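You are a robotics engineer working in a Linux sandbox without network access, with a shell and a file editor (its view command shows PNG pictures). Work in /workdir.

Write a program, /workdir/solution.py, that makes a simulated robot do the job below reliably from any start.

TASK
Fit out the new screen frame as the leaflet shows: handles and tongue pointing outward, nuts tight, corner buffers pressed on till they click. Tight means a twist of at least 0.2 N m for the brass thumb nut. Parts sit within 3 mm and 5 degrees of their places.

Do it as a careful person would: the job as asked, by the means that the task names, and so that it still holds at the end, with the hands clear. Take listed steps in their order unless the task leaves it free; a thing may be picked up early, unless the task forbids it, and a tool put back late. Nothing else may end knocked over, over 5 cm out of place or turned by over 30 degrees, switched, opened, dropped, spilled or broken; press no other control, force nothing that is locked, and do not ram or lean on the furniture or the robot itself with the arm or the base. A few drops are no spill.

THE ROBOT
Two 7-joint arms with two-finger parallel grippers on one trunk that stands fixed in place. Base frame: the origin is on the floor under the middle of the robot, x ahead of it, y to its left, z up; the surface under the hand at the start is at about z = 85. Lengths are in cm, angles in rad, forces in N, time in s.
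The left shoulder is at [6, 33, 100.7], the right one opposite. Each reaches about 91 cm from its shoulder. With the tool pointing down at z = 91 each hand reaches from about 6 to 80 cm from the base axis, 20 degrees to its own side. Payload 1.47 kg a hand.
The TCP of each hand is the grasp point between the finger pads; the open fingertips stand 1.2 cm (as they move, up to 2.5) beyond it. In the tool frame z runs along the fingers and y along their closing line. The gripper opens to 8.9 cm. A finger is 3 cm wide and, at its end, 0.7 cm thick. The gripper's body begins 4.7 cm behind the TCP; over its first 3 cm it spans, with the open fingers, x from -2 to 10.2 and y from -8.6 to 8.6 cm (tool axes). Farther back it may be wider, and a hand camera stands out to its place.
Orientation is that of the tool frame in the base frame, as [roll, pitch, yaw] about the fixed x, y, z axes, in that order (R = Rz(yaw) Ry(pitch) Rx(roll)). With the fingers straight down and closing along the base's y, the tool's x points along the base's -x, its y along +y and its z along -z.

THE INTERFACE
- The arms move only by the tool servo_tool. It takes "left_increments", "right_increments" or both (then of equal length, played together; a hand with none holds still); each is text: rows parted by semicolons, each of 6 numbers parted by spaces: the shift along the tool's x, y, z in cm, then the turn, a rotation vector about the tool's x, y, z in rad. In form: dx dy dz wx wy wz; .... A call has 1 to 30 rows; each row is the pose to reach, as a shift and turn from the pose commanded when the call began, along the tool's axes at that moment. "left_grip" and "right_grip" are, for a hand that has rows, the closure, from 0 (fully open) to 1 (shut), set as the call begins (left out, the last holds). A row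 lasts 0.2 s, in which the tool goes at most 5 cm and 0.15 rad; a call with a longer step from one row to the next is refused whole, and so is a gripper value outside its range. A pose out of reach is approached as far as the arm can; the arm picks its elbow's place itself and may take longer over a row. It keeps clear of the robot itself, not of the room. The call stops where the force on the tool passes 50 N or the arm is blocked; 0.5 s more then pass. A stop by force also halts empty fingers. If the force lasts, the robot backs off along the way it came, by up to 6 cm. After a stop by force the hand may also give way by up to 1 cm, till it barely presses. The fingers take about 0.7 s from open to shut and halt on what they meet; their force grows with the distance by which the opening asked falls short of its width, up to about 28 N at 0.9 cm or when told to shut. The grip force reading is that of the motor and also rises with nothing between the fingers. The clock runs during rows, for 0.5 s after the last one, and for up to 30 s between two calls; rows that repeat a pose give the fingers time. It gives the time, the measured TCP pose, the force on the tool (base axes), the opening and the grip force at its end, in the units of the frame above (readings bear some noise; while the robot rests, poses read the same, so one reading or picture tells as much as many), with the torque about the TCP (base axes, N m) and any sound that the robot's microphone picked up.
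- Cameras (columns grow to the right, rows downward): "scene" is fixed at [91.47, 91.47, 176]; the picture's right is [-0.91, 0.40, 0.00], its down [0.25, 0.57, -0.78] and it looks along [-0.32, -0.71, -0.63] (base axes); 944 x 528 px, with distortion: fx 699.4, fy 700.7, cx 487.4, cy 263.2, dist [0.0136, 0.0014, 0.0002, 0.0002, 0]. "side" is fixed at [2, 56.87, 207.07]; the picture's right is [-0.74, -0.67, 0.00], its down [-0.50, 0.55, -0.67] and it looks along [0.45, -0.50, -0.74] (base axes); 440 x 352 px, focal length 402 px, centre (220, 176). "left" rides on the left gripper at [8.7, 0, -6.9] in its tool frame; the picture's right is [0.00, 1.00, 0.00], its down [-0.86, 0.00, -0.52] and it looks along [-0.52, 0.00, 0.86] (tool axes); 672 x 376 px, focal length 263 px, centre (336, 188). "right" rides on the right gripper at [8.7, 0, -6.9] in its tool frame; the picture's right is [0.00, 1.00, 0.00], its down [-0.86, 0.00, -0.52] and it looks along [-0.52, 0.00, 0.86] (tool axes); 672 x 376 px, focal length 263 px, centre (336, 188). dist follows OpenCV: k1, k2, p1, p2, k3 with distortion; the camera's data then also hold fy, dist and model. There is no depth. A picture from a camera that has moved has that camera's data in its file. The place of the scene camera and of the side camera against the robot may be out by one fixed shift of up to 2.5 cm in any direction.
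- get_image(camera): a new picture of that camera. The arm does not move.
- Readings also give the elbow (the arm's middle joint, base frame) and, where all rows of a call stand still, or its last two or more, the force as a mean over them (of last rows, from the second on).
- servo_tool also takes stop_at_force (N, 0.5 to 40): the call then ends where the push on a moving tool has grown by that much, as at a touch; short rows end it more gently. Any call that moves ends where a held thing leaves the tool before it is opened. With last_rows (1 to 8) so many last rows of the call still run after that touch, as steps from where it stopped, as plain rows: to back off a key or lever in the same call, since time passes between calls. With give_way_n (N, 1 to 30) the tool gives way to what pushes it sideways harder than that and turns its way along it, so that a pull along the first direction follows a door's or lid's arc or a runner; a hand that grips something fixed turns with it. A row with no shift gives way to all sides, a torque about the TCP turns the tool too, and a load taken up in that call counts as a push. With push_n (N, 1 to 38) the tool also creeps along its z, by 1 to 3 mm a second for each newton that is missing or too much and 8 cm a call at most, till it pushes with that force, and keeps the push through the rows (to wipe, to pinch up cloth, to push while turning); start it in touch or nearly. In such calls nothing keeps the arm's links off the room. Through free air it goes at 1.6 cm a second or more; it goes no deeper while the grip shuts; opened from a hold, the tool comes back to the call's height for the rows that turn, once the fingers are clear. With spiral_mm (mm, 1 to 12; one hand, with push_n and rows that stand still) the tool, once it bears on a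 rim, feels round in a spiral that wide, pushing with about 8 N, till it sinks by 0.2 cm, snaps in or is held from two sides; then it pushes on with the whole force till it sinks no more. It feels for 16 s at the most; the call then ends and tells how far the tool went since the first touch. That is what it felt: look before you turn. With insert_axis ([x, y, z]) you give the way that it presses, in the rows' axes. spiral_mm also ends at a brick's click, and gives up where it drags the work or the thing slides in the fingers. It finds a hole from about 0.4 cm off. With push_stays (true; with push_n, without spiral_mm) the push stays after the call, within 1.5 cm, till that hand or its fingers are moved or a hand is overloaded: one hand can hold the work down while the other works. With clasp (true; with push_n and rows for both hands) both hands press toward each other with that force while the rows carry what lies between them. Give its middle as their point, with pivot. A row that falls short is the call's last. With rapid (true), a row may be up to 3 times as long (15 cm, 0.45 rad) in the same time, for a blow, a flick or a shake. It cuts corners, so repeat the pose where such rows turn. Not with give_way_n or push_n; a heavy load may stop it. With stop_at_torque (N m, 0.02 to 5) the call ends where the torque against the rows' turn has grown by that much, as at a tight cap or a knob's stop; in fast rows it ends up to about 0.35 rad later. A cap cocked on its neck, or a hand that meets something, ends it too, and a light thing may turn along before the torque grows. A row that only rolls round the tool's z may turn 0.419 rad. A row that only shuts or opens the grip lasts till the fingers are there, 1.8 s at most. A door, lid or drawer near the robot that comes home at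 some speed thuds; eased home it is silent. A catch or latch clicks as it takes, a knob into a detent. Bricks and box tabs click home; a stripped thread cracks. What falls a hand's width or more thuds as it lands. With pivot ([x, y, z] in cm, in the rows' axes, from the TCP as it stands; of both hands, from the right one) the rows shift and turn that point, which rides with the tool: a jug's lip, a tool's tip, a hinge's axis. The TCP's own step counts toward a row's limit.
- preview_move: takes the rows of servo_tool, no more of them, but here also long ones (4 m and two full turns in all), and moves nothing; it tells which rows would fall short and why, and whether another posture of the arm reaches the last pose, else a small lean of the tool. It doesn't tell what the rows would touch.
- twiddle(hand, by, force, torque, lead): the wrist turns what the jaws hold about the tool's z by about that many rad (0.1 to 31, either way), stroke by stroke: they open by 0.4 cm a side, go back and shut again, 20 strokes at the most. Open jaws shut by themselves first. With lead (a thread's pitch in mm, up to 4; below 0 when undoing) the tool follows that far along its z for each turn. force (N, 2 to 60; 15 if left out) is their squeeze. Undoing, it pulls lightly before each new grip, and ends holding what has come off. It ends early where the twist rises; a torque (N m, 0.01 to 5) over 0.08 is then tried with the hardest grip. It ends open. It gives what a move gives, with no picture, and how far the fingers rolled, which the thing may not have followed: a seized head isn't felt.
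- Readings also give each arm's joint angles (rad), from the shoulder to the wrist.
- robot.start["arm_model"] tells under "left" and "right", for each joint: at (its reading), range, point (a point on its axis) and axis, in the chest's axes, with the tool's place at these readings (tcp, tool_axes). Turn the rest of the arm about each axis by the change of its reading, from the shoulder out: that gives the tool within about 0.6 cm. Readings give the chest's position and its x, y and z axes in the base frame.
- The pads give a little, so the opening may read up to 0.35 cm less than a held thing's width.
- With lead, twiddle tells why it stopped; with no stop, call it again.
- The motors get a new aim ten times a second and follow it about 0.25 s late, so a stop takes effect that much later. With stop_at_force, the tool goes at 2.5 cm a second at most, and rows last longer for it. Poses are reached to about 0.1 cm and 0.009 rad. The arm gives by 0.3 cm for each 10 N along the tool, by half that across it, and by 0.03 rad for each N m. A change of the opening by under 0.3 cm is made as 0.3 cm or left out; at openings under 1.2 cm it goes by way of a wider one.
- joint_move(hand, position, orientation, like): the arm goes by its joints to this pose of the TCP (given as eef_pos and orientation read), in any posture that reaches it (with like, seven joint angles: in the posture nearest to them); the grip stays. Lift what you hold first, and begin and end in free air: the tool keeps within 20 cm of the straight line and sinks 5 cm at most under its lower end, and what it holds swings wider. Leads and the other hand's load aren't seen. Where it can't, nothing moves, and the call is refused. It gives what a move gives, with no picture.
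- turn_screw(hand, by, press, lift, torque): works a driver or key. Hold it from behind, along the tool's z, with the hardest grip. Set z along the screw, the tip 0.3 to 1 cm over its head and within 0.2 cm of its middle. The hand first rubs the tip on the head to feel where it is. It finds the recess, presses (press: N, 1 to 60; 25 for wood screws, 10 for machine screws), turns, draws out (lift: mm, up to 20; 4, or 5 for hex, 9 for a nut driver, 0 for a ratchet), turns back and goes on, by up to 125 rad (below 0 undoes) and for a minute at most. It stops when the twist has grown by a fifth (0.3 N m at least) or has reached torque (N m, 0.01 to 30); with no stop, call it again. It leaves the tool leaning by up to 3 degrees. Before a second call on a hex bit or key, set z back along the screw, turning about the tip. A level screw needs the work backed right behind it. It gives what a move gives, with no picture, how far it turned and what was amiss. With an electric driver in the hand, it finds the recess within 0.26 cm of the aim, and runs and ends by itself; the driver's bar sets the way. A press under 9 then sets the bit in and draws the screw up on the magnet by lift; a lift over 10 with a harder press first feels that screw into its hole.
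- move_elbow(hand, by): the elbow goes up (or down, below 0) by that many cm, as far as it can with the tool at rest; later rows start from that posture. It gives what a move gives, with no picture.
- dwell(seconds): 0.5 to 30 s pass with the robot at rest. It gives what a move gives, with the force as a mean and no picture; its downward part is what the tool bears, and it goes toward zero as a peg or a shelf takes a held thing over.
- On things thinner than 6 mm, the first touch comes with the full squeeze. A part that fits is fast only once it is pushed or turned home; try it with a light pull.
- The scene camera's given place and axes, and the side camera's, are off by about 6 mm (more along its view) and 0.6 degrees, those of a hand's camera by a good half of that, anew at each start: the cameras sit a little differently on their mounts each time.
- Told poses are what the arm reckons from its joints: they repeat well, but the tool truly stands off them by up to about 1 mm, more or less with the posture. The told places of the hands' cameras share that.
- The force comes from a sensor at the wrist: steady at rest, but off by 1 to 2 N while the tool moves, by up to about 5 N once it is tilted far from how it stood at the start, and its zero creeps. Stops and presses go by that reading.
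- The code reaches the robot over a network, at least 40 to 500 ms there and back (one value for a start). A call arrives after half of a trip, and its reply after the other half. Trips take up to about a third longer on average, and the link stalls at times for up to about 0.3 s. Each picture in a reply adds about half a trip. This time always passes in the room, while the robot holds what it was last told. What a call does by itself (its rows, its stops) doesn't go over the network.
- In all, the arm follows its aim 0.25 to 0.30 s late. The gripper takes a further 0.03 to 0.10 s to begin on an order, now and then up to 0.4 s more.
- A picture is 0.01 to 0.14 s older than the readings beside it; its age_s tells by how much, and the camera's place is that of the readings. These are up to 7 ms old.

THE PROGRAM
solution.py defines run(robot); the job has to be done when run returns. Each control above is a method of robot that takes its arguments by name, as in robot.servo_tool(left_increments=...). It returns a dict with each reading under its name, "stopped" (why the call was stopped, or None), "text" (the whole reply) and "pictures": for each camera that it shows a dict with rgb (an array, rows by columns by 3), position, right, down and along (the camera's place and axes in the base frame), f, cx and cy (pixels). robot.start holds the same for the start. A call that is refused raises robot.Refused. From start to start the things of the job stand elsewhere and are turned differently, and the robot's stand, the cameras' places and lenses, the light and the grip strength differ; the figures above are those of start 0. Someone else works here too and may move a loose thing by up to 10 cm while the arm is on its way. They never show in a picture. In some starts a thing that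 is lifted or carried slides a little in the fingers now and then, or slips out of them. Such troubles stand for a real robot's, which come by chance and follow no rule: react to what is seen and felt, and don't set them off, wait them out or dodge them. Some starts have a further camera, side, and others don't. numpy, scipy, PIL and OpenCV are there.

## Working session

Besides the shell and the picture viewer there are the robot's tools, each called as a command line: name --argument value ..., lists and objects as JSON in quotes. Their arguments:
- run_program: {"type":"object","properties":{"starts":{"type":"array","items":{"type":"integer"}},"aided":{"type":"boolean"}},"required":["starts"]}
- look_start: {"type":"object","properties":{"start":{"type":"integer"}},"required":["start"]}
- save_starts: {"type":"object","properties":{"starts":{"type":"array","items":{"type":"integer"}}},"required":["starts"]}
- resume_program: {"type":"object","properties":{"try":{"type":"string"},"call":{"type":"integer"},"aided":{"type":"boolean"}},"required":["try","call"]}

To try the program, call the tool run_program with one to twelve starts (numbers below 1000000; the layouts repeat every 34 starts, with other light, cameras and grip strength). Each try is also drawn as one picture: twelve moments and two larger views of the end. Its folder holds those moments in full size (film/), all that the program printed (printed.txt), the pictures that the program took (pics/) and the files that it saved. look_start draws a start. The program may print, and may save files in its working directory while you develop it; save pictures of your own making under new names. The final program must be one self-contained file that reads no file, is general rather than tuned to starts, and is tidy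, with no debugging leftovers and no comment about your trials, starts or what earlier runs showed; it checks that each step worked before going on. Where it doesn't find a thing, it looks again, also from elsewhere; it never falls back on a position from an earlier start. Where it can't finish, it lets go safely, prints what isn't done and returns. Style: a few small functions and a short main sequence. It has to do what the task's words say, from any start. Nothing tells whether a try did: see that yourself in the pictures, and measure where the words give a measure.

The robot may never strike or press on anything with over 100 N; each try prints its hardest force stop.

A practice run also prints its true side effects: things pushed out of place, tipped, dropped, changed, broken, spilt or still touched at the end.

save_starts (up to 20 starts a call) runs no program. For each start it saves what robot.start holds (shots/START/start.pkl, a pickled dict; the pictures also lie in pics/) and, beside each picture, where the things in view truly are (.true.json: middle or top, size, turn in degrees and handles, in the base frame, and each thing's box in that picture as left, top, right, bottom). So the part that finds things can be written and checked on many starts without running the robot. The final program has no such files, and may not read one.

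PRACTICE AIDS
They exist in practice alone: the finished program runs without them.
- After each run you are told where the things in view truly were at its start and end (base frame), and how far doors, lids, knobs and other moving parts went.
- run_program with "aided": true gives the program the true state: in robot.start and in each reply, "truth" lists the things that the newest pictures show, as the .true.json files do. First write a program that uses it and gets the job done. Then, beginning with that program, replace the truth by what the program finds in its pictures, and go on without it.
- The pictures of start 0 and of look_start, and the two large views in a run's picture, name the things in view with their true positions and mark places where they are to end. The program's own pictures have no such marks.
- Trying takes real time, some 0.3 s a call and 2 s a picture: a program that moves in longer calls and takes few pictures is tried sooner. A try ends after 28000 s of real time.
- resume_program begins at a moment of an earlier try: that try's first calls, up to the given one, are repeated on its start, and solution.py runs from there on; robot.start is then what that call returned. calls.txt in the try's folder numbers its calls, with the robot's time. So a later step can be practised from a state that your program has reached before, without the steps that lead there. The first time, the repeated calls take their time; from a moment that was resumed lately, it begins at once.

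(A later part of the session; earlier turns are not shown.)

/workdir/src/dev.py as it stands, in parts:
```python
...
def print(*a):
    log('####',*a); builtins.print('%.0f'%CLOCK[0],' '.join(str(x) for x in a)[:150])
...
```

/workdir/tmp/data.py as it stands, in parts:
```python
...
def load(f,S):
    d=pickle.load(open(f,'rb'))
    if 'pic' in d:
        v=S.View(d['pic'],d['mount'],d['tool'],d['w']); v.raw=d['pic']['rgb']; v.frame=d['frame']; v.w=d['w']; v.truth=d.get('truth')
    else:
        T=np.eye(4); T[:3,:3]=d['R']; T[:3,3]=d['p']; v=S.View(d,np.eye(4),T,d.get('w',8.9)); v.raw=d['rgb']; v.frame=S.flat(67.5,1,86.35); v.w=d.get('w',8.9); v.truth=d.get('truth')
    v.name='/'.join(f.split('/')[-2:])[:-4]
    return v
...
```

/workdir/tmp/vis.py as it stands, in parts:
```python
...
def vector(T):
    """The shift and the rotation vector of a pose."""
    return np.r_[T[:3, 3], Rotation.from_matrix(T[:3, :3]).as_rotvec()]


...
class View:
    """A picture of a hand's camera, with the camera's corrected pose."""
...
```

```bash
cd /workdir && ls && cat build.sh && wc -l src/* && cat src/a_geometry.py src/b_things.py
```

```text
build.sh
pics
runs
shots
solution.py
src
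start0
tmp
#!/bin/bash
cd /workdir
cat src/[a-g]_*.py > tmp/vis.py
if [ "$1" = final ]; then cp tmp/vis.py solution.py; else cat tmp/vis.py src/dev.py $1 > solution.py; fi
python3 -m pyflakes tmp/vis.py 2>/dev/null; wc -l tmp/vis.py
   59 src/a_geometry.py
  110 src/b_things.py
   99 src/c_view.py
  107 src/d_parts.py
   55 src/dev.py
  116 src/e_arm.py
  112 src/f_bench.py
  160 src/g_steps.py
   16 src/x_collect.py
  834 total
"""Fit out the screen frame: two handles, the tongue, three thumb nuts and four corner buffers.

Lengths are in cm, angles in rad. A pose is a 4 x 4 matrix. A part's own axes have their origin
under its middle hole, z up and x pointing outward. The frame's origin is the middle of its mesh,
with x toward its label.
"""
from collections import namedtuple
from dataclasses import dataclass
from functools import cached_property
from itertools import product

import cv2
import numpy as np
from numpy.linalg import inv, norm
from scipy.optimize import least_squares
from scipy.spatial.transform import Rotation


# ---------------------------------------------------------------- poses

def pose(shift=(0, 0, 0), turn=(0, 0, 0)):
    result = np.eye(4)
    result[:3, :3] = cv2.Rodrigues(np.array(turn, float))[0]
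    result[:3, 3] = shift
    return result


def flat(x=0, y=0, z=0, yaw=0):
    return pose((x, y, z), (0, 0, yaw))


def vector(T):
    """The shift and the rotation vector of a pose."""
    return np.r_[T[:3, 3], Rotation.from_matrix(T[:3, :3]).as_rotvec()]


def apply(T, points):
    return np.asarray(points, float) @ T[:3, :3].T + T[:3, 3]


def heading(T):
    return np.arctan2(T[1, 0], T[0, 0])


def tilt(T):
    return np.arccos(min(1, abs(T[2, 2])))


def apart(A, B):
    return norm(A[:2, 3] - B[:2, 3])


def wrap(angle):
    return (angle + np.pi) % (2 * np.pi) - np.pi


def lifted(T, dz):
    return flat(z=dz) @ T


# ---------------------------------------------------------------- the things

TABLE_Z = 85
TABLE, BOARD, STRIPS, FRAME_TOP, PLATE_TOP, STUD_TOP, CARRY = -1.4, -0.2, 0.6, 2.2, 3.4, 4.1, 6.2  # above the mesh
DOTS = np.array([(2.435 * row, (-1) ** row * y, 0)
                 for row in range(-2, 3) for y in (-6.44, -2.6, 1.245, 5.1)])
DOWN = np.diag([1., -1, -1, 1])  # fingers down, camera toward +x
FINGER = [(0, 0.7), (0.75, 0.8), (1.5, 1), (2.25, 1.25), (3, 1.5), (4.2, 2.4), (6, 3.8)]  # from tip, thickness
GRIPPER_BODY = list(product((-2, 4, 10.2), (-8.6, -4, 0, 4, 8.6), [-4.7]))


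def fingertip(opening):
    """How far the fingertips stand beyond the TCP."""
    return np.sqrt(5.5 ** 2 - (opening / 2 - 0.9) ** 2) - 3


def finger(opening, side):
    """Points on one finger, in the tool's axes."""
    return np.array([(x, side * (opening / 2 + y), fingertip(opening) - back) for back, thick in FINGER
                     for y in (0, thick) for x in np.linspace(-1.5, 1.5, 5)])


@dataclass(eq=False)
class Shape:
    """A thing made of upright blocks (x, y, half length, half width, bottom, top); if round, of one cylinder."""
    name: str
    blocks: np.ndarray
    round: bool = False
    holes: tuple = ()  # their places along y
    bore: float = 0  # their radius
    span: float = 0  # its width between the fingers
    turn: float = 0  # the heading of a hand that grips it
    tips: float = 0.2  # how far above its underside the fingertips stay

    def __post_init__(self):
        self.radius, self.bottom, self.height = self.blocks[0][2] * self.round, *self.blocks[0][4:]
        self.blocks, self.opening = np.array(self.blocks), min(self.span + 1.6, 8.9)

    def gap(self, points):
        """How far points in its own axes lie beside or above it; below zero inside."""
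        out = abs(points[..., None, :2] - self.blocks[:, :2]) - self.blocks[:, 2:4] + self.radius
        beside = norm(np.maximum(out, 0), axis=-1) + np.minimum(out.max(-1), 0) - self.radius
        return np.maximum(beside, points[..., 2:] - self.blocks[:, 5]).min(-1)

    @cached_property
    def rims(self):
        """Rows of x, y, bottom, top, outward x and outward y along its walls, and 1 for those of a hole."""
        ring = np.exp(np.arange(36) * np.pi / 18 * 1j)
        rows = [(self.bore * n.real, y + self.bore * n.imag, self.bottom, self.height, -n.real, -n.imag, 1)
                for y in self.holes for n in ring[::2]]
        if self.round:
            return np.array(rows + [(self.radius * n.real, self.radius * n.imag, self.bottom, self.height,
                                     n.real, n.imag, 0) for n in ring])
        for (x, y, long, wide, *heights), side in product(self.blocks, (1, -1)):
            rows += [(x + side * long, y + t, *heights, side, 0, 0) for t in np.arange(0.3 - wide, wide - 0.2, 0.5)]
            rows += [(x + t, y + side * wide, *heights, 0, side, 0) for t in np.arange(0.3 - long, long - 0.2, 0.5)]
        return np.array([r for r in rows if r[6] or self.gap(np.array([r[0] + r[4], r[1] + r[5], -9])) > 0.9])

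    def edges(self, eye):
        """The edges that an eye sees: points, directions, and which of them outline the thing or a hole."""
        found = []
        outward, hole = self.rims[:, 4:] * [1, 1, 0], self.rims[:, 6] > 0
        for top in (1, 0):
            points = self.rims[:, [0, 1, 2 + top]]
            face = (eye[2] > points[:, 2]) == top
            wall = (((eye - points) * outward).sum(1) > 0) & ~hole
            found.append(np.c_[points, np.cross(outward, [0, 0, 1]), face != wall][face | wall])
        if self.round and norm(eye[:2]) > 3 * self.radius:
            angles = np.arctan2(eye[1], eye[0]) + np.arccos(self.radius / norm(eye[:2])) * np.array([1, -1])
            found.append([(self.radius * np.cos(a), self.radius * np.sin(a), z, 0, 0, 1, 1)
                          for a in angles for z in np.arange(self.bottom + 0.4, self.height - 0.3, 0.4)])
        found = np.vstack(found)
        return found[:, :3], found[:, 3:6], found[:, 6] > 0

    @cached_property
    def grips(self):
        """Tool poses, in its own axes, that grip it; the first ones are upright, the rest lean."""
        leans = np.radians([0, 10, 20, 30, 40] if self.round else [0, *range(-15, 0, 5), *range(5, 40, 5)])
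        turns = [0] if self.round else [self.turn, self.turn + np.pi]
        return [flat(z=self.tips + 1.5 * abs(np.sin(lean)), yaw=turn) @ pose(turn=(0, -lean, 0)) @ DOWN
                @ flat(z=-fingertip(self.span)) for lean in leans for turn in turns]


HANDLE = Shape("handle", [(0, 0, 1.6, 5, 0, 1.2), (5.17, 0, 0.43, 3.6, 0, 0.85), (3, 4.47, 1.4, 0.53, 0, 0.85),
                          (3, -4.47, 1.4, 0.53, 0, 0.85)], holes=(-3, 0, 3), bore=0.35, span=3.2, turn=np.pi / 2)
TONGUE = Shape("tongue", [(0, 0, 1.6, 4, 0, 1.2), (3.8, 0, 2.2, 1.1, 0, 0.5)], holes=(-3, 0, 3), bore=0.35, span=8)
NUT = Shape("nut", [(0, 0, 1.34, 1.34, 0.55, 1.58)], round=True, holes=(0,), bore=0.27, span=2.6, tips=0.4)
BUFFER = Shape("buffer", [(0, 0, 1.18, 1.18, 0, 3.05)], round=True, span=2.3, tips=1)

Thing = namedtuple("Thing", "shape pose")
SEATS = {  # in the frame's axes and in the leaflet's order; left and right as one reads the label
    "left handle": Thing(HANDLE, flat(0, 11.3, FRAME_TOP, np.pi / 2)),
    "right handle": Thing(HANDLE, flat(0, -11.3, FRAME_TOP, -np.pi / 2)),
    "tongue": Thing(TONGUE, flat(-9.3, 0, FRAME_TOP, np.pi)),
    "right nut": Thing(NUT, flat(0, -11.3, PLATE_TOP)),
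    "tongue's nut": Thing(NUT, flat(-9.3, 0, PLATE_TOP)),
    "left nut": Thing(NUT, flat(0, 11.3, PLATE_TOP)),
    "far left buffer": Thing(BUFFER, flat(9.3, 11.3, FRAME_TOP)),
    "far right buffer": Thing(BUFFER, flat(9.3, -11.3, FRAME_TOP)),
    "near right buffer": Thing(BUFFER, flat(-9.3, -11.3, FRAME_TOP)),
    "near left buffer": Thing(BUFFER, flat(-9.3, 11.3, FRAME_TOP))}
FRAME = Shape("frame", [(0, y, 11, 1.7, 0, FRAME_TOP) for y in (11.3, -11.3)]
              + [(x, 0, 1.7, 13, 0, FRAME_TOP) for x in (9.3, -9.3)]
              + [(*T[:2, 3], 0.3, 0.3, 0, STUD_TOP) for shape, T in SEATS.values() if shape is NUT]
              + [(*T[:2, 3], 0.4, 0.4, 0, FRAME_TOP + 0.8) for shape, T in SEATS.values() if shape is BUFFER]
              + [(x, y, 1.8, 1.8, 0, 1.2) for x, y in product((10.4, -10.4), (12.4, -12.4))])
SPOTS = [(-15.5, y) for y in range(-28, 29, 7)] + [(-10, y) for y in (-29, -22, 22, 29)]  # on the board
VANTAGES = [(2, 25, 0), (2, -25, 0), (-10, -20, 0), (-10, 20, 0), (-6, 0, 0), (4, -36, 0), (4, 36, 0), (8, -10, 0),
            (8, 10, 0)]
```

```bash
cd /workdir && cat src/c_view.py src/d_parts.py
```

```text
# ---------------------------------------------------------------- seeing

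class View:
    """A picture of a hand's camera, with the camera's corrected pose."""

    def __init__(self, picture, mount, tool, opening):
        self.told = pose(picture["position"])
        axes = np.transpose([picture["right"], picture["down"], picture["along"]])
        self.told[:3, :3] = Rotation.from_matrix(axes).as_matrix()
        self.camera, self.tool = self.told @ mount, tool
        self.focal, self.centre = picture["f"], np.array([picture["cx"], picture["cy"]]) - 0.5
        self.rgb = cv2.GaussianBlur(np.float32(picture["rgb"]), (0, 0), 0.7)
        self.tone = np.sqrt(self.rgb)
        self.open = np.ones(self.rgb.shape[:2], np.float32)
        for side in (1, -1):
            corners = self.project(apply(tool, finger(opening + 0.1, side)))
            cv2.fillConvexPoly(self.open, cv2.convexHull(np.int32(corners.round())), 0)

    def project(self, points, camera=None):
        local = apply(inv(self.camera if camera is None else camera), points)
        return local[..., :2] / np.maximum(local[..., 2:], 0.1) * self.focal + self.centre

    def ground(self, pixels, z):
        """Where the rays of these pixels meet the level plane at height z."""
        rays = np.c_[(pixels - self.centre) / self.focal, np.ones(len(pixels))] @ self.camera[:3, :3].T
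        return self.camera[:3, 3] + rays * (z - self.camera[2, 3]) / np.minimum(rays[:, 2:], -1e-3)


def sample(image, pixels):
    return cv2.remap(image, np.float32(pixels), None, cv2.INTER_LINEAR)


def dot_pixels(view):
    """Middles of the yellow dots that lie on blue."""
    yellow = view.rgb[..., :2].mean(2) - view.rgb[..., 2]
    ground = cv2.morphologyEx(yellow, cv2.MORPH_OPEN, np.ones((19, 19)))
    rise = yellow - ground
    mask = (rise > np.maximum(0.55 * cv2.dilate(rise, np.ones((9, 9))), 32)) & (ground < -50)
    _, _, boxes, middles = cv2.connectedComponentsWithStats(np.uint8(mask))
    clear = cv2.erode(view.open, np.ones((15, 15)), borderValue=0)
    keep = [8 < area < 400 and area > 0.55 * w * h and max(w, h) < 2.5 * min(w, h) and clear[y + h // 2, x + w // 2]
            for x, y, w, h, area in boxes]
    return middles[np.array(keep, bool)]


def pair_dots(view, frame, within=0.9):
    """The frame's dots that show near where they are expected, and their pixels."""
    pixels = dot_pixels(view)
    gaps = norm(view.ground(pixels, frame[2, 3])[:, None] - apply(frame, DOTS), axis=2)
    near = gaps.min(1) < within
    return DOTS[gaps.argmin(1)[near]], pixels[near]


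def spot_frame(view):
    """The frame's pose from its dot pattern alone, or None where no match stands out."""
    z = TABLE_Z - TABLE
    seen, model = view.ground(dot_pixels(view), z)[:, :2] @ [1, 1j], DOTS[:, :2] @ [1, 1j]
    matches = []
    for a, b, row in product(seen, seen, model.reshape(5, 4)):
        turn = (b - a) / (row[3] - row[0])
        if 0.8 < abs(turn) < 1.25:
            middle = a - turn * row[0]
            matches.append(((abs(middle + turn * model - seen[:, None]).min(0) < 0.5).sum(), middle, turn))
    count, middle, turn = max(matches, key=lambda match: match[0], default=(0, 0, 1))
    if count < max([10] + [n for n, m, t in matches if abs(m - middle) + abs(t - turn) > 1]) + 2:
        return None
    eye = view.camera[:3, 3]
    return flat(*eye + (np.array([middle.real, middle.imag, z]) - eye) / abs(turn), np.angle(turn))


def refit_frame(view, frame):
    """The frame's pose as this picture has it; unchanged if too few dots show."""
    dots, pixels = pair_dots(view, frame)
    if len(dots) < 4:
        return frame

    def errors(x):
        miss = view.project(apply(frame @ flat(*x), dots)) - pixels
        return np.r_[miss.ravel() / 0.2, x / [0.2, 0.2, 0.05, 0.01]]

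    return frame @ flat(*least_squares(errors, np.zeros(4), loss="cauchy").x)


def solve_mount(views, frame):
    """The camera's offset on its mount, and the frame's pose, from several views of the dots."""
    pairs = [pair_dots(view, frame, 1.2) for view in views]
    spread = np.r_[[0.5] * 3, [0.006] * 3, 2, 2, 2, 0.2, ([0.03] * 3 + [0.001] * 3) * len(views)]

    def errors(x):
        misses = [x / spread]
        for view, (dots, pixels), slack in zip(views, pairs, x[10:].reshape(-1, 6)):
            camera = view.told @ pose(x[:3] + slack[:3], x[3:6] + slack[3:])
            misses.append((view.project(apply(frame @ flat(*x[6:10]), dots), camera) - pixels).ravel() / 0.2)
        return np.concatenate(misses)

    x = least_squares(errors, np.zeros(len(spread)), x_scale=spread, loss="soft_l1").x
    return pose(x[:3], x[3:6]), frame @ flat(*x[6:10]), sum(len(dots) >= 8 for dots, _ in pairs)


def likeness(view, shape):
    """How much each pixel has the part's colour, from 0 to 1."""
    red, green, blue = cv2.split(view.rgb + 1)
    high, low = view.rgb.max(2) + 1, view.rgb.min(2) + 1
    tests = {HANDLE: [(low / high - 0.8) / 0.08, (low - 70) / 40],
             TONGUE: [(0.74 - green / red) / 0.07, (blue / green - 0.5) / 0.1],
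             NUT: [np.maximum((0.66 - blue / green) / 0.1, (green - 220) / 20), (green / red - 0.58) / 0.07],
             BUFFER: [(100 - high) / 20, (low / high - 0.68) / 0.1]}[shape]
    return np.clip(np.minimum(*tests), 0, 1) * view.open


def colour_peaks(view, shape, level):
    """Poses on the plane z = 0 of level at which the picture has the part's colour and form, the best first."""
    cell = 0.25
    grid = np.stack(np.meshgrid(np.arange(-28, 15, cell), np.arange(-46, 46, cell), [0]), -1)[:, :, 0]
    colour = likeness(view, shape)
    plan = np.min([sample(colour, view.project(apply(lifted(level, z), grid)))
                   for z in [shape.height] + [0.2] * shape.round], 0)
    patch = np.stack(np.meshgrid(*[np.arange(-8, 8.1, cell)] * 2, [0]), -1)[:, :, 0]
    yaws, scores = np.arange(1 if shape.round else 36) * np.pi / 18, []
    for yaw in yaws:
        gap = shape.gap(apply(flat(z=-9, yaw=-yaw), patch))
        inside, around = gap < 0, (gap > 0.3) & (gap < 1)
        scores.append(cv2.filter2D(plan, -1, inside / inside.sum() - around / around.sum()))
    best, turned = np.max(scores, 0), yaws[np.argmax(scores, 0)]
    peaks = (best > 0.35) & (best == cv2.dilate(best, np.ones((11, 11))))
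    return [level @ flat(*grid[peaks][i], turned[peaks][i]) for i in np.argsort(-best[peaks])]


def match_edges(view, shape, T, reach):
    """Seek the part's edges within reach of where pose T puts them.

    Gives the edge points, their normals in the picture, the pixels found, how far off these lie (inf where
    no edge shows) and which points are on an outline.
    """
    points, directions, outline = shape.edges(apply(inv(T), view.camera[:3, 3]))
    pixels = view.project(apply(T, points))
    along = view.project(apply(T, points + 0.1 * directions)) - pixels
    normals = along[:, ::-1] * [1, -1] / norm(along, axis=1, keepdims=True).clip(1e-6)
    reach = max(1.5, reach * view.focal / max(5, apply(inv(view.camera), T[:3, 3])[2]))
    steps = np.arange(-reach - 1, reach + 1.1, 0.25)
    profile = sample(view.tone, pixels[:, None] + steps[:, None] * normals[:, None])
    slope = norm(profile[:, 6:] - profile[:, :-6], axis=2)
    crest = (slope[:, 1:-1] >= slope[:, 2:]) & (slope[:, 1:-1] > slope[:, :-2]) & (slope[:, 1:-1] > 0.45)
    merit = crest * np.sqrt(slope[:, 1:-1]) * np.exp(-(steps[4:-4] / reach) ** 2)
    offsets = steps[4:-4][merit.argmax(1)]
    shown = sample(view.open, pixels[:, None] + 2 * np.array([[-1], [1]]) * normals[:, None]).min(1) > 0.99
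    found = pixels + offsets[:, None] * normals
    return [a[shown] for a in (points, normals, found, np.where(merit.max(1) > 0, abs(offsets), np.inf), outline)]


def quality(view, shape, T):
    """The share of a part's outline that the picture shows at pose T; zero if its top has another colour."""
    *_, off, outline = match_edges(view, shape, T, 0)
    rims = shape.rims[shape.rims[:, 6] == 0]
    top = view.project(apply(T, [np.c_[rims[:, :2] - 0.4 * rims[:, 4:6], rims[:, 3]]]))
    if (sample(likeness(view, shape), top) > 0.3).sum() <= 0.65 * sample(view.open, top).sum():
        return 0
    return (off[outline] <= 1.1).sum() / max(outline.sum(), 25 if shape.round else 70)


def fit(view, shape, guess, play):
    """Fit a part's edges to the picture near a guess, which may be out by play: sideways and in height."""
    spread = np.array([play[0], *play] + ([0.01] * 3 if shape.round else [play[1] / 4, play[1] / 4, 0.2]))
    x = np.zeros(6)
    for reach in (0.5, 0.3, 0.2, 0.12, 0.07):
        points, normals, found, off, _ = match_edges(view, shape, guess @ pose(x[:3], x[3:]), reach)
        if np.isfinite(off).sum() < 12:
            return guess

        def errors(x):
            miss = ((view.project(apply(guess @ pose(x[:3], x[3:]), points)) - found) * normals).sum(1)
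            miss = miss[np.isfinite(off)] / (0.5 + 4 * reach)
            return np.r_[np.sign(miss) * np.sqrt(np.log1p(miss ** 2)), x / spread]

        x = least_squares(errors, x, x_scale=spread, max_nfev=12).x
    return guess @ pose(x[:3], x[3:])


def locate(view, shape, guesses, play):
    """The pose of the part that matches the picture best near one of the guesses, or None."""
    best, to_beat = None, 0.75 if shape.round else 0.6
    for guess in guesses:
        T = fit(view, shape, guess, play)
        match = quality(view, shape, T)
        if match > to_beat:
            best, to_beat = T, match
        if match > 0.85:
            break
    return best


def around(T):
    return [T @ flat(x, y) for x, y in product((0, -0.6, 0.6), repeat=2)]


def settle(view, shape, guess, frame):
    """Locate a part at rest. If it lies level, it is put at the height of the surface that bears it."""
    T = locate(view, shape, around(guess), (1, 0.5))
    if T is None or tilt(T) > 0.07:
        return T
    levels = frame[2, 3] + np.array([TABLE, BOARD, FRAME_TOP, PLATE_TOP] + [STRIPS] * (not shape.round))
    level = levels[abs(levels - T[2, 3]).argmin()]
    if abs(level - T[2, 3]) > 0.6:
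        return T
    return fit(view, shape, flat(*view.ground(view.project([T[:3, 3]]), level)[0], heading(T)), (1, 0.005))
```

```bash
cd /workdir && cat src/e_arm.py src/f_bench.py
```

```text
# ---------------------------------------------------------------- moving

class Setback(Exception):
    """A step did not work out."""


def expect(condition, trouble):
    if not condition:
        raise Setback(trouble)


class Arm:
    """One arm: its readings, the pose last commanded (aim), its camera's mount and its idea of the frame."""

    def __init__(self, robot, side):
        self.robot, self.side = robot, side
        self.shoulder = np.add(robot.start["arm_model"][side]["point"][0], robot.start["chest position"])
        self.mount, self.frame, self.parked = np.eye(4), None, False
        self.load = None  # the part that it carries, in the tool's axes
        self.clicked = False
        self.read(robot.start)

    def read(self, reply, aim=None):
        self.stopped, self.clicked = reply["stopped"], self.clicked or "snap" in reply.get("heard", "")
        self.width, self.force = reply[self.side + "_grip_width"], np.array(reply[self.side + "_wrist_force"])
        turn = Rotation.from_euler("xyz", reply[self.side + "_orientation"]).as_rotvec()
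        self.tool = pose(reply[self.side + "_eef_pos"], turn)
        self.aim = self.tool if aim is None or self.stopped else aim

    def servo(self, rows, opening=None, **options):
        options[self.side + "_increments"] = ";".join(" ".join(f"{v:.4f}" for v in row) for row in rows)
        if opening is not None:
            options[self.side + "_grip"] = float(np.clip(1 - opening / 8.9, 0, 1))
        aim = None if "push_n" in options else self.aim @ pose(rows[-1][:3], rows[-1][3:])
        self.read(self.robot.servo_tool(**options), aim)
        self.parked = False

    def grip(self, opening):
        self.servo([np.zeros(6)], opening)

    def push(self, force, rows, **options):
        """Bear straight down with this force."""
        self.servo([np.zeros(6)] * rows, push_n=force, insert_axis=(-self.tool[2, :3]).tolist(), **options)

    def bearing(self, T):
        return np.arctan2(T[1, 3] - self.shoulder[1], T[0, 3] - self.shoulder[0])

    def split(self, T):
        """A tool pose as place, lean and the camera's heading, which stays within half a turn of straight outward."""
        axis = np.cross([0, 0, -1], T[:3, 2])
        lean = axis * tilt(T) / max(norm(axis), 1e-9)
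        outward = self.bearing(T)
        return np.r_[T[:3, 3], lean, outward + wrap(heading(pose(turn=-lean) @ T) - outward)]

    def twist(self, T):
        """How far the wrist is rolled from its middle at a tool pose."""
        return self.split(T)[6] - self.bearing(T)

    def stretch(self, T):
        """The distance from shoulder to wrist that a tool pose needs."""
        wrist = T[:3, 3] - 24.7 * T[:3, 2] - self.shoulder
        along = wrist @ T[:3, 2]
        return np.hypot(np.sqrt(wrist @ wrist - along ** 2) - 7.6, along)

    def line(self, A, B, step):
        a, b = self.split(A), self.split(B)
        count = int(max(norm(b[:3] - a[:3]) / step, (norm(b[3:6] - a[3:6]) + abs(b[6] - a[6])) / 0.14)) + 1
        return [pose(s[:3], s[3:6]) @ flat(yaw=s[6]) @ DOWN for s in np.linspace(a, b, count + 1)[1:]]

    def move(self, *targets, opening=None, step=3.5, **options):
        """Go through the targets along straight lines, till something stops the arm."""
        path = [self.aim]
        for target in targets:
            path += self.line(path[-1], target, step)
        for first in range(1, len(path), 21):
            self.servo([vector(inv(self.aim) @ T) for T in path[first:first + 21]], opening, **options)
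            if self.stopped:
                break

    def go(self, *targets, **options):
        """A move through free air, which nothing should stop."""
        self.move(*targets, **options)
        expect(not self.stopped, self.stopped)

    def roll(self, angle, about, sink=0, **options):
        """Roll round an axis that runs along the fingers through a point in the tool's axes."""
        self.servo([np.r_[about - apply(flat(z=-share * sink, yaw=share * angle), about), 0, 0, share * angle]
                    for share in np.linspace(0, 1, int(abs(angle) / 0.41) + 2)[1:]], **options)

    def park(self):
        out = np.sign(self.shoulder[1])
        T = flat(40, out * 40, TABLE_Z + 26, out * 0.2) @ DOWN
        if self.tool[2, 3] < TABLE_Z + 20:
            self.move(self.aim @ flat(z=-3), T)
        angles = Rotation.from_matrix(T[:3, :3]).as_euler("xyz")
        self.read(self.robot.joint_move(hand=self.side, position=T[:3, 3].tolist(), orientation=angles.tolist(),
                                        like=[-0.2, 0, 0, 1.6, 0, 1.4, 0]), T)
        self.parked = True

    def look(self):
        reply = self.robot.get_image(camera=self.side)
        self.read(reply)
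        return View(reply["pictures"][self.side], self.mount, self.tool, self.width)

    def look_at(self, point, distance, lean=0.5, roll=0, aside=0):
        """Point the shut fingers at a place from this far off and take a picture."""
        T = flat(*point)
        T = T @ flat(yaw=self.bearing(T) + aside) @ pose(turn=(0, -lean, 0)) @ flat(yaw=roll - aside)
        self.go(T @ DOWN @ flat(z=-distance), opening=0)
        return self.look()

    def above(self, T):
        """A part's pose raised to the height at which parts are carried."""
        return lifted(T, self.frame[2, 3] + CARRY - T[2, 3])


# ---------------------------------------------------------------- finding and planning

Way = namedtuple("Way", "cost arm grip start end")


class Bench:
    """The two arms, and what is known of the frame and of the loose and the fitted parts."""

    def __init__(self, robot):
        self.arms = [Arm(robot, "left"), Arm(robot, "right")]
        self.arm, self.loose, self.fitted = self.arms[0], [], []

    def use(self, arm):
        """Make an arm the working one and park the other."""
        for other in self.arms:
            if other is not arm and not other.parked:
                other.park()
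        self.arm = arm
        return arm

    def nearest(self, point):
        return self.use(min(self.arms, key=lambda arm: norm(arm.shoulder - point)))

    def find_frame(self):
        for arm in self.arms:
            arm.park()
        for lean, x, y in product((0.5, 0.3), (64, 48, 76), (2, -14, 18, -32, 34)):
            point = (x, y, TABLE_Z)
            frame = spot_frame(self.nearest(point).look_at(point, 16, lean))
            if frame is not None and all(self.calibrate(self.use(arm), frame) for arm in self.arms):
                return
        raise Setback("the frame is not to be seen")

    def calibrate(self, arm, frame):
        """Measure the frame, and how the arm's camera sits on its mount, from four sides."""
        views = [arm.look_at(frame[:3, 3], *stance)
                 for stance in ((12, 0.55, 0, 0), (12, 0.45, 2, 1), (10, 0.2, 0, 0), (12, 0.45, -2, -1))]
        arm.mount, arm.frame, good_views = solve_mount(views, frame)
        return good_views >= 3

    def missing(self, shape):
        return (sum(seat.shape is shape for seat in SEATS.values())
                - sum(part.shape is shape for part in self.loose + self.fitted))

    def search(self):
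        """Look from one place after another till no part is missing."""
        near = sorted(VANTAGES[:2], key=lambda place: norm(apply(self.arm.frame, place) - self.arm.tool[:3, 3]))
        for place in near + VANTAGES[2:]:
            wanted = [shape for shape in (HANDLE, TONGUE, NUT, BUFFER) if self.missing(shape)]
            if not wanted:
                return
            point = apply(self.arm.frame, place)
            view = self.nearest(point).look_at(point, 21)
            for shape in wanted:
                seats = [self.arm.frame @ seat.pose for seat in SEATS.values() if seat.shape is shape]
                for guess in seats + colour_peaks(view, shape, lifted(self.arm.frame, BOARD))[:8]:
                    play = 1, 0.5 if guess[2, 3] < point[2] else 0.05
                    T = locate(view, shape, [guess], play) if self.missing(shape) else None
                    if T is not None and self.gaps(apply(T, [(0, 0, shape.height - 0.3)])).min() > 0:
                        self.loose.append(Thing(shape, T))

    def gaps(self, points, but=None):
        """The least room between these points and each known thing."""
        things = [Thing(FRAME, self.arm.frame)] + self.loose + self.fitted
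        return np.array([shape.gap(apply(inv(T), points)).min() for shape, T in things if T is not but])

    def stance(self, arm, shape, grip, T):
        """The easiest way for an arm to have this grip on a part at T: its cost and the part's pose, spun if round."""
        hand = np.vstack([finger(shape.opening, 1), finger(shape.opening, -1), GRIPPER_BODY])
        best = np.inf, T
        for spin in np.arange(24 if shape.round else 1) * np.pi / 12:
            spun = T @ flat(yaw=spin)
            stretch, twist = arm.stretch(arm.above(spun) @ grip), arm.twist(spun @ grip)
            cost = 0.3 * max(0, stretch - 58) + 0.3 * twist ** 2 + 2 * tilt(grip)
            if stretch < 64.3 and abs(twist) < 2.95 and cost < best[0]:
                gaps = self.gaps(apply(spun @ grip, hand), but=T)
                cost += 6 * np.maximum(0.8 - gaps, 0).sum() + 30 * (gaps.min() < 0.05)
                best = min(best, (cost, spun), key=lambda stance: stance[0])
        return best

    def stances(self, shape, T, upright=False):
        return [(arm, grip, *self.stance(arm, shape, grip, T)) if tilt(grip) < 0.01 or not upright
                else (arm, grip, np.inf, T) for arm in self.arms for grip in shape.grips]

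    def free_spots(self, shape):
        """Poses on the board at which a part can be put down."""
        spots = [self.arm.frame @ flat(x, y, BOARD, quarter * np.pi / 2)
                 for x, y in SPOTS for quarter in range(1 if shape.round else 4)]
        return [T for T in spots if self.gaps(apply(T, shape.rims[:, :3] * [1, 1, 0])).min() > 1.5]

    def plan(self, shape, seat):
        """The easiest way for a loose part to its seat or, where there is none, to a spot from which there is one."""
        parts = [part.pose for part in self.loose if part.shape is shape]
        expect(parts, f"no loose {shape.name} is to be seen")
        starts = [self.stances(shape, T) for T in [T for T in parts if apart(T, seat) < 0.5] or parts]
        end = self.stances(shape, seat, upright=shape is NUT)
        way = easiest(starts, end)
        if way.cost > 30:
            for spot in self.free_spots(shape):
                via = self.stances(shape, spot)
                there = easiest(starts, via)
                way = min(way, there._replace(cost=there.cost + easiest([via], end).cost + 8), key=lambda w: w.cost)
        expect(way.cost < np.inf, f"no {shape.name} is within reach")
        return way


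def easiest(starts, end):
    """The easiest way, with one arm and one grip, from any of the starts to the end."""
    return min((Way(first + last, arm, grip, A, B) for start in starts
                for (arm, grip, first, A), (_, _, last, B) in zip(start, end)), key=lambda way: way.cost)
```

```bash
cd /workdir && cat src/g_steps.py src/dev.py
```

```text
# ---------------------------------------------------------------- the steps

def grasp(bench, shape, way):
    """Look closely at a loose part, lower the fingers round it, make sure that it is still there, and grip it."""
    arm = bench.use(way.arm)
    bench.loose = [part for part in bench.loose if apart(part.pose, way.start) > 0.01]
    arm.go(arm.above(way.start) @ way.grip, opening=shape.opening)
    T = settle(arm.look(), shape, way.start, arm.frame)
    expect(T is not None, f"the {shape.name} is no longer there")
    arm.move(arm.above(T) @ way.grip, T @ way.grip, step=0.5, stop_at_force=5)
    expect(abs(arm.tool - T @ way.grip)[2, 3] < 0.3, "the fingers met something")
    seen = locate(arm.look(), shape, [T], (1, 0.005))
    expect(seen is not None and apart(seen, T) < 0.4, f"the {shape.name} has moved")
    arm.grip(0)
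    seen = locate(arm.look(), shape, [T], (1, 0.005))
    expect(seen is not None and abs(arm.width - shape.span) < 0.4, f"the {shape.name} is not in the grip")
    arm.load, arm.clicked = Thing(shape, inv(arm.tool) @ seen), False


def carry(arm, T):
    """Lift the load and bring it over pose T."""
    grip = inv(arm.load.pose)
    arm.go(arm.above(arm.aim @ arm.load.pose) @ grip, step=1.5)
    arm.go(arm.above(T) @ grip)


def release(arm, opening):
    """Open the fingers and raise them clear of everything."""
    arm.load = None
    arm.grip(opening)
    arm.move(lifted(arm.aim, max(0, arm.frame[2, 3] + CARRY + 3.5 - arm.aim[2, 3])), step=1.5)


def put_down(bench, spot):
    arm, (shape, hold) = bench.arm, bench.arm.load
    carry(arm, spot)
    arm.move(lifted(spot, -0.6) @ inv(hold), step=0.4, stop_at_force=4)
    bench.loose.append(Thing(shape, spot))
    release(arm, shape.opening)


def align(arm, seat):
    """See the load and the frame in one picture. Gives the tool pose at which the load is home on its seat."""
    view, (shape, hold) = arm.look(), arm.load
    slid = [lifted(arm.tool @ hold, -down) for down in (0, 0.4, 0.8, 1.2)]
    part = locate(view, shape, slid, (0.005 if shape.round else 0.3, 0.5))
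    expect(part is not None, f"the {shape.name} has shifted in the fingers")
    arm.frame, arm.load = refit_frame(view, arm.frame), Thing(shape, inv(arm.tool) @ part)
    home = arm.frame @ seat
    return (pose(home[:3, 3] - part[:3, 3]) if shape.round else home @ inv(part)) @ arm.tool


def lower(arm, home):
    """Lower the load till it touches. While it stays too high, push it on, and then feel round for the hole."""
    within = {NUT: STUD_TOP - PLATE_TOP + 0.3, BUFFER: 0.5}.get(arm.load.shape, 0.3)
    arm.go(lifted(home, arm.aim[2, 3] - home[2, 3] - 0.5))
    arm.move(lifted(home, -0.3), step=0.25, stop_at_force=4 if arm.load.shape is NUT else 7)
    for options in ({"rows": 10, "give_way_n": 2}, {"rows": 2, "spiral_mm": 3}):
        if arm.tool[2, 3] - home[2, 3] > within:
            arm.push(10, **options)
            arm.push(1.5, 8, give_way_n=1.5)
    expect(arm.tool[2, 3] - home[2, 3] < within, f"the {arm.load.shape.name} does not go on")


def screw_nut(arm):
    """Start the nut on its stud, run it down in long strokes and tighten it."""
    axis = arm.load.pose[:3, 3] * [1, 0, 0]
    slid = arm.load.pose[2, 3] - NUT.grips[0][2, 3]
    for _ in range(14):
        angle = 2.3 + arm.twist(arm.aim)
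        arm.roll(angle, axis, sink=0.1 * angle / (2 * np.pi), stop_at_torque=0.1)
        if arm.stopped:
            break
        if arm.load:
            rest, force = arm.aim, arm.force
            arm.move(lifted(rest, 0.3))
            expect(force[2] - arm.force[2] > 1.8, "the nut has not caught the thread")
            arm.load = None
            arm.move(rest)
        arm.grip(3.8)
        arm.roll(-4.6, axis, sink=slid)
        arm.grip(0)
        slid = 0
    arm.load = None
    arm.grip(3.8)
    arm.roll(arm.twist(arm.aim) - 0.8, axis)
    arm.read(arm.robot.twiddle(hand=arm.side, by=6.3, lead=1, torque=0.28))
    expect("torque" in (arm.stopped or ""), "the nut is not tight")


def press_buffer(arm):
    """Press the buffer harder and harder till it clicks, then ease off."""
    arm.load = None
    for force in (12, 18, 24, 30, 36):
        if not arm.clicked:
            arm.push(force, 7, give_way_n=2)
    arm.push(1.5, 12, give_way_n=1.5)


def fit_part(bench, seat, way):
    """Bring the load onto its seat, fasten it, let go and check by sight that it sits there."""
    arm, shape = bench.arm, seat.shape
    on_already = shape.round and apart(way.start, way.end) < 0.5
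    if not on_already:
        carry(arm, way.end)
        lower(arm, align(arm, seat.pose))
    if shape is NUT:
        screw_nut(arm)
    if shape is BUFFER:
        press_buffer(arm)
        expect(arm.clicked or on_already, "the buffer has not clicked")
    release(arm, shape.opening)
    view = arm.look()
    home = refit_frame(view, arm.frame) @ seat.pose
    T = locate(view, shape, [home], (0.3, 0.1))
    expect(T is not None and norm(T[:3, 3] - home[:3, 3]) < 0.4, f"the {shape.name} is not on its seat")
    bench.fitted.append(Thing(shape, home))


def recover(bench):
    """After a setback: put down what the hand still carries, or else let go and raise the hand."""
    arm = bench.arm
    if arm.load and arm.width > 1:
        shape, grip = arm.load.shape, inv(arm.load.pose)
        stances = [bench.stance(arm, shape, grip, spot) for spot in bench.free_spots(shape)]
        put_down(bench, min(stances, key=lambda stance: stance[0])[1])
    else:
        release(arm, min(arm.width + 1, 8.9))


def install(bench, seat):
    """Fetch a part, by way of a free spot if need be, and fit it. Starts over after a setback."""
    for _ in range(7):
        try:
            bench.search()
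            home = bench.arm.frame @ seat.pose
            way = bench.plan(seat.shape, home)
            grasp(bench, seat.shape, way)
            if apart(way.end, home) < 0.01:
                return fit_part(bench, seat, way)
            put_down(bench, way.end)
        except Setback as trouble:
            print("Trying again:", trouble)
            recover(bench)
    raise Setback(f"the {seat.shape.name} could not be fitted")


def run(robot):
    bench, to_do = Bench(robot), list(SEATS)
    try:
        bench.find_frame()
        while to_do:
            install(bench, SEATS[to_do[0]])
            del to_do[0]
    except (Setback, robot.Refused) as trouble:
        print(f"Stopped: {trouble}. Not done: {', '.join(to_do)}.")
    else:
        print("The frame is fitted out.")
    bench.use(None)


# ======== development hooks
import pickle, time, sys, builtins, traceback
np.set_printoptions(precision=3, suppress=True, linewidth=200)
_N=[0]; CLOCK=[0]; _LOG=open('log.txt','w',buffering=1)
def log(*a): builtins.print(*a,file=_LOG)
def print(*a):
    log('####',*a); builtins.print('%.0f'%CLOCK[0],' '.join(str(x) for x in a)[:150])
def _chain(n=3,skip=2):
    f=sys._getframe(skip); names=[]
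    while f and len(names)<n:
        if f.f_code.co_name not in ('servo','move','go','<listcomp>','<genexpr>'): names.append(f.f_code.co_name)
        f=f.f_back
    return names
def _look(self):
    rep=self.robot.get_image(camera=self.side); pic=dict(rep['pictures'][self.side]); _N[0]+=1; _read(self,rep)
    name='v%03d_%s_%s'%(_N[0],self.side[0],_chain(1)[0])
    pickle.dump(dict(pic=pic,mount=self.mount,tool=self.tool,w=self.width,frame=self.frame,truth=rep.get('truth'),side=self.side,t=CLOCK[0],load=self.load and (self.load.shape.name,self.load.pose)),open(name+'.pkl','wb'))
    log('   [%s]'%name); v=View(pic,self.mount,self.tool,self.width); v.truth=rep.get('truth'); v.caller=_chain(1)[0]
    return v
Arm.look=_look
_read=Arm.read
def read(self,reply,aim=None):
    _read(self,reply,aim); CLOCK[0]=reply['time_s']; q=reply[self.side+'_joint angles']
    e=vector(self.tool@inv(aim))[3:] if aim is not None else np.zeros(3)
    extra={k:v for k,v in reply.items() if not k.startswith(('stopped','left_','right_','chest')) and k not in ('text','pictures','truth','time_s','arm_model') and 'allow' not in k}
    log('%6.1f %s %-24s p %s e %s r %.3f f %s mz %.2f w %.2f q3 %.1f q7 %.1f %s %s'%(reply['time_s'],self.side[0],'<'.join(_chain(2)),self.tool[:3,3].round(2),(self.tool[:3,3]-aim[:3,3]).round(2) if aim is not None else '',norm(e),self.force,reply[self.side+'_moment'][2],self.width,q[2],q[6],(self.stopped or '')[:110],str(extra)[:200] if extra else ''))
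Arm.read=read
_locate=locate
def locate(view,shape,guesses,play):
    T=_locate(view,shape,guesses,play); guess=guesses[0]
    if T is not None:
        tr=''
        if isinstance(getattr(view,'truth',None),list):
            c=[t for t in view.truth if shape.name in t['name'] and 'centre' in t]
            if c: t=min(c,key=lambda t:norm(np.array(t['centre'])-T[:3,3])); tr='truth %s yaw %s tilt %s'%(t['centre'],t.get('yaw'),t.get('tilt'))
        log('      locate',shape.name,'q %.2f'%quality(view,shape,T),T[:3,3].round(2),'d',(T[:3,3]-guess[:3,3]).round(2),vector(inv(guess)@T)[3:],tr)
    elif view.caller!='look_at': log('      locate',shape.name,'NONE q %.2f'%quality(view,shape,fit(view,shape,guess,play)),guess[:3,3].round(2))
    return T
_refit=refit_frame
def refit_frame(view,frame):
    T=_refit(view,frame); log('      frame',len(pair_dots(view,frame)[0]),vector(T)[[0,1,2,5]],'d',vector(inv(frame)@T)[[0,1,2,5]]); return T
_solve=solve_mount
def solve_mount(views,frame):
    r=_solve(views,frame); log('      mount',vector(r[0]),vector(r[1]),r[2]); return r
_plan=Bench.plan
def plan(self,shape,seat):
    t=time.process_time(); w=_plan(self,shape,seat)
    log('== plan',shape.name,w.arm.side,'cost %.1f lean %.0f'%(w.cost,np.degrees(tilt(w.grip))),w.start[:3,3].round(1),'tw %.1f'%w.arm.twist(w.start@w.grip),'->',w.end[:3,3].round(1),'tw %.1f'%w.arm.twist(w.end@w.grip),'cpu %.1f'%(time.process_time()-t)); return w
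Bench.plan=plan
_run=run
def run(robot):
    try: _run(robot)
    except Exception: log(traceback.format_exc()); raise
```

```bash
cd /workdir && ls runs | tail -25 && cat > tmp/chk_tool.py <<'EOF'
import sys,glob,pickle
sys.path.insert(0,'tmp')
from vis import *
np.set_printoptions(precision=3,suppress=True,linewidth=200)
for d in sorted(glob.glob('runs/017*')):
    rows={}
    for f in sorted(glob.glob(d+'/v*.pkl')):
        p=pickle.load(open(f,'rb'))
        v=View(p['pic'],p['mount'],p['tool'],p['w'])
        rows.setdefault(p['side'],[]).append((f[-22:],inv(p['tool'])@v.told))
    for s,r in rows.items():
        ref=r[0][1]
        a=np.array([vector(inv(ref)@x[1]) for x in r])
        a-=np.median(a,0)
        print(d,s,len(r),'std',a.std(0),'max',abs(a).max(0))
EOF
python3 tmp/chk_tool.py
```

```text
016_start13
016_start14
016_start15
016_start16
016_start17
016_start18
016_start19
016_start20
016_start21
016_start22
016_start23
017_start12
017_start13
017_start14
018_start13
019_start14
019_start24
019_start25
019_start26
019_start27
019_start28
019_start29
019_start30
019_start31
019_start32
runs/017_start12 left 14 std [0.031 0.023 0.031 0.001 0.001 0.001] max [0.067 0.063 0.092 0.003 0.001 0.002]
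runs/017_start12 right 22 std [0.033 0.038 0.071 0.001 0.001 0.001] max [0.083 0.121 0.201 0.002 0.002 0.002]
runs/017_start13 left 22 std [0.028 0.023 0.029 0.001 0.001 0.001] max [0.08  0.052 0.062 0.004 0.001 0.003]
runs/017_start13 right 41 std [0.04  0.039 0.046 0.001 0.001 0.001] max [0.106 0.108 0.112 0.005 0.003 0.003]
runs/017_start14 left 43 std [0.043 0.037 0.05  0.001 0.002 0.001] max [0.137 0.122 0.182 0.004 0.006 0.004]
runs/017_start14 right 22 std [0.024 0.032 0.046 0.001 0.001 0.001] max [0.056 0.062 0.166 0.003 0.004 0.003]
```

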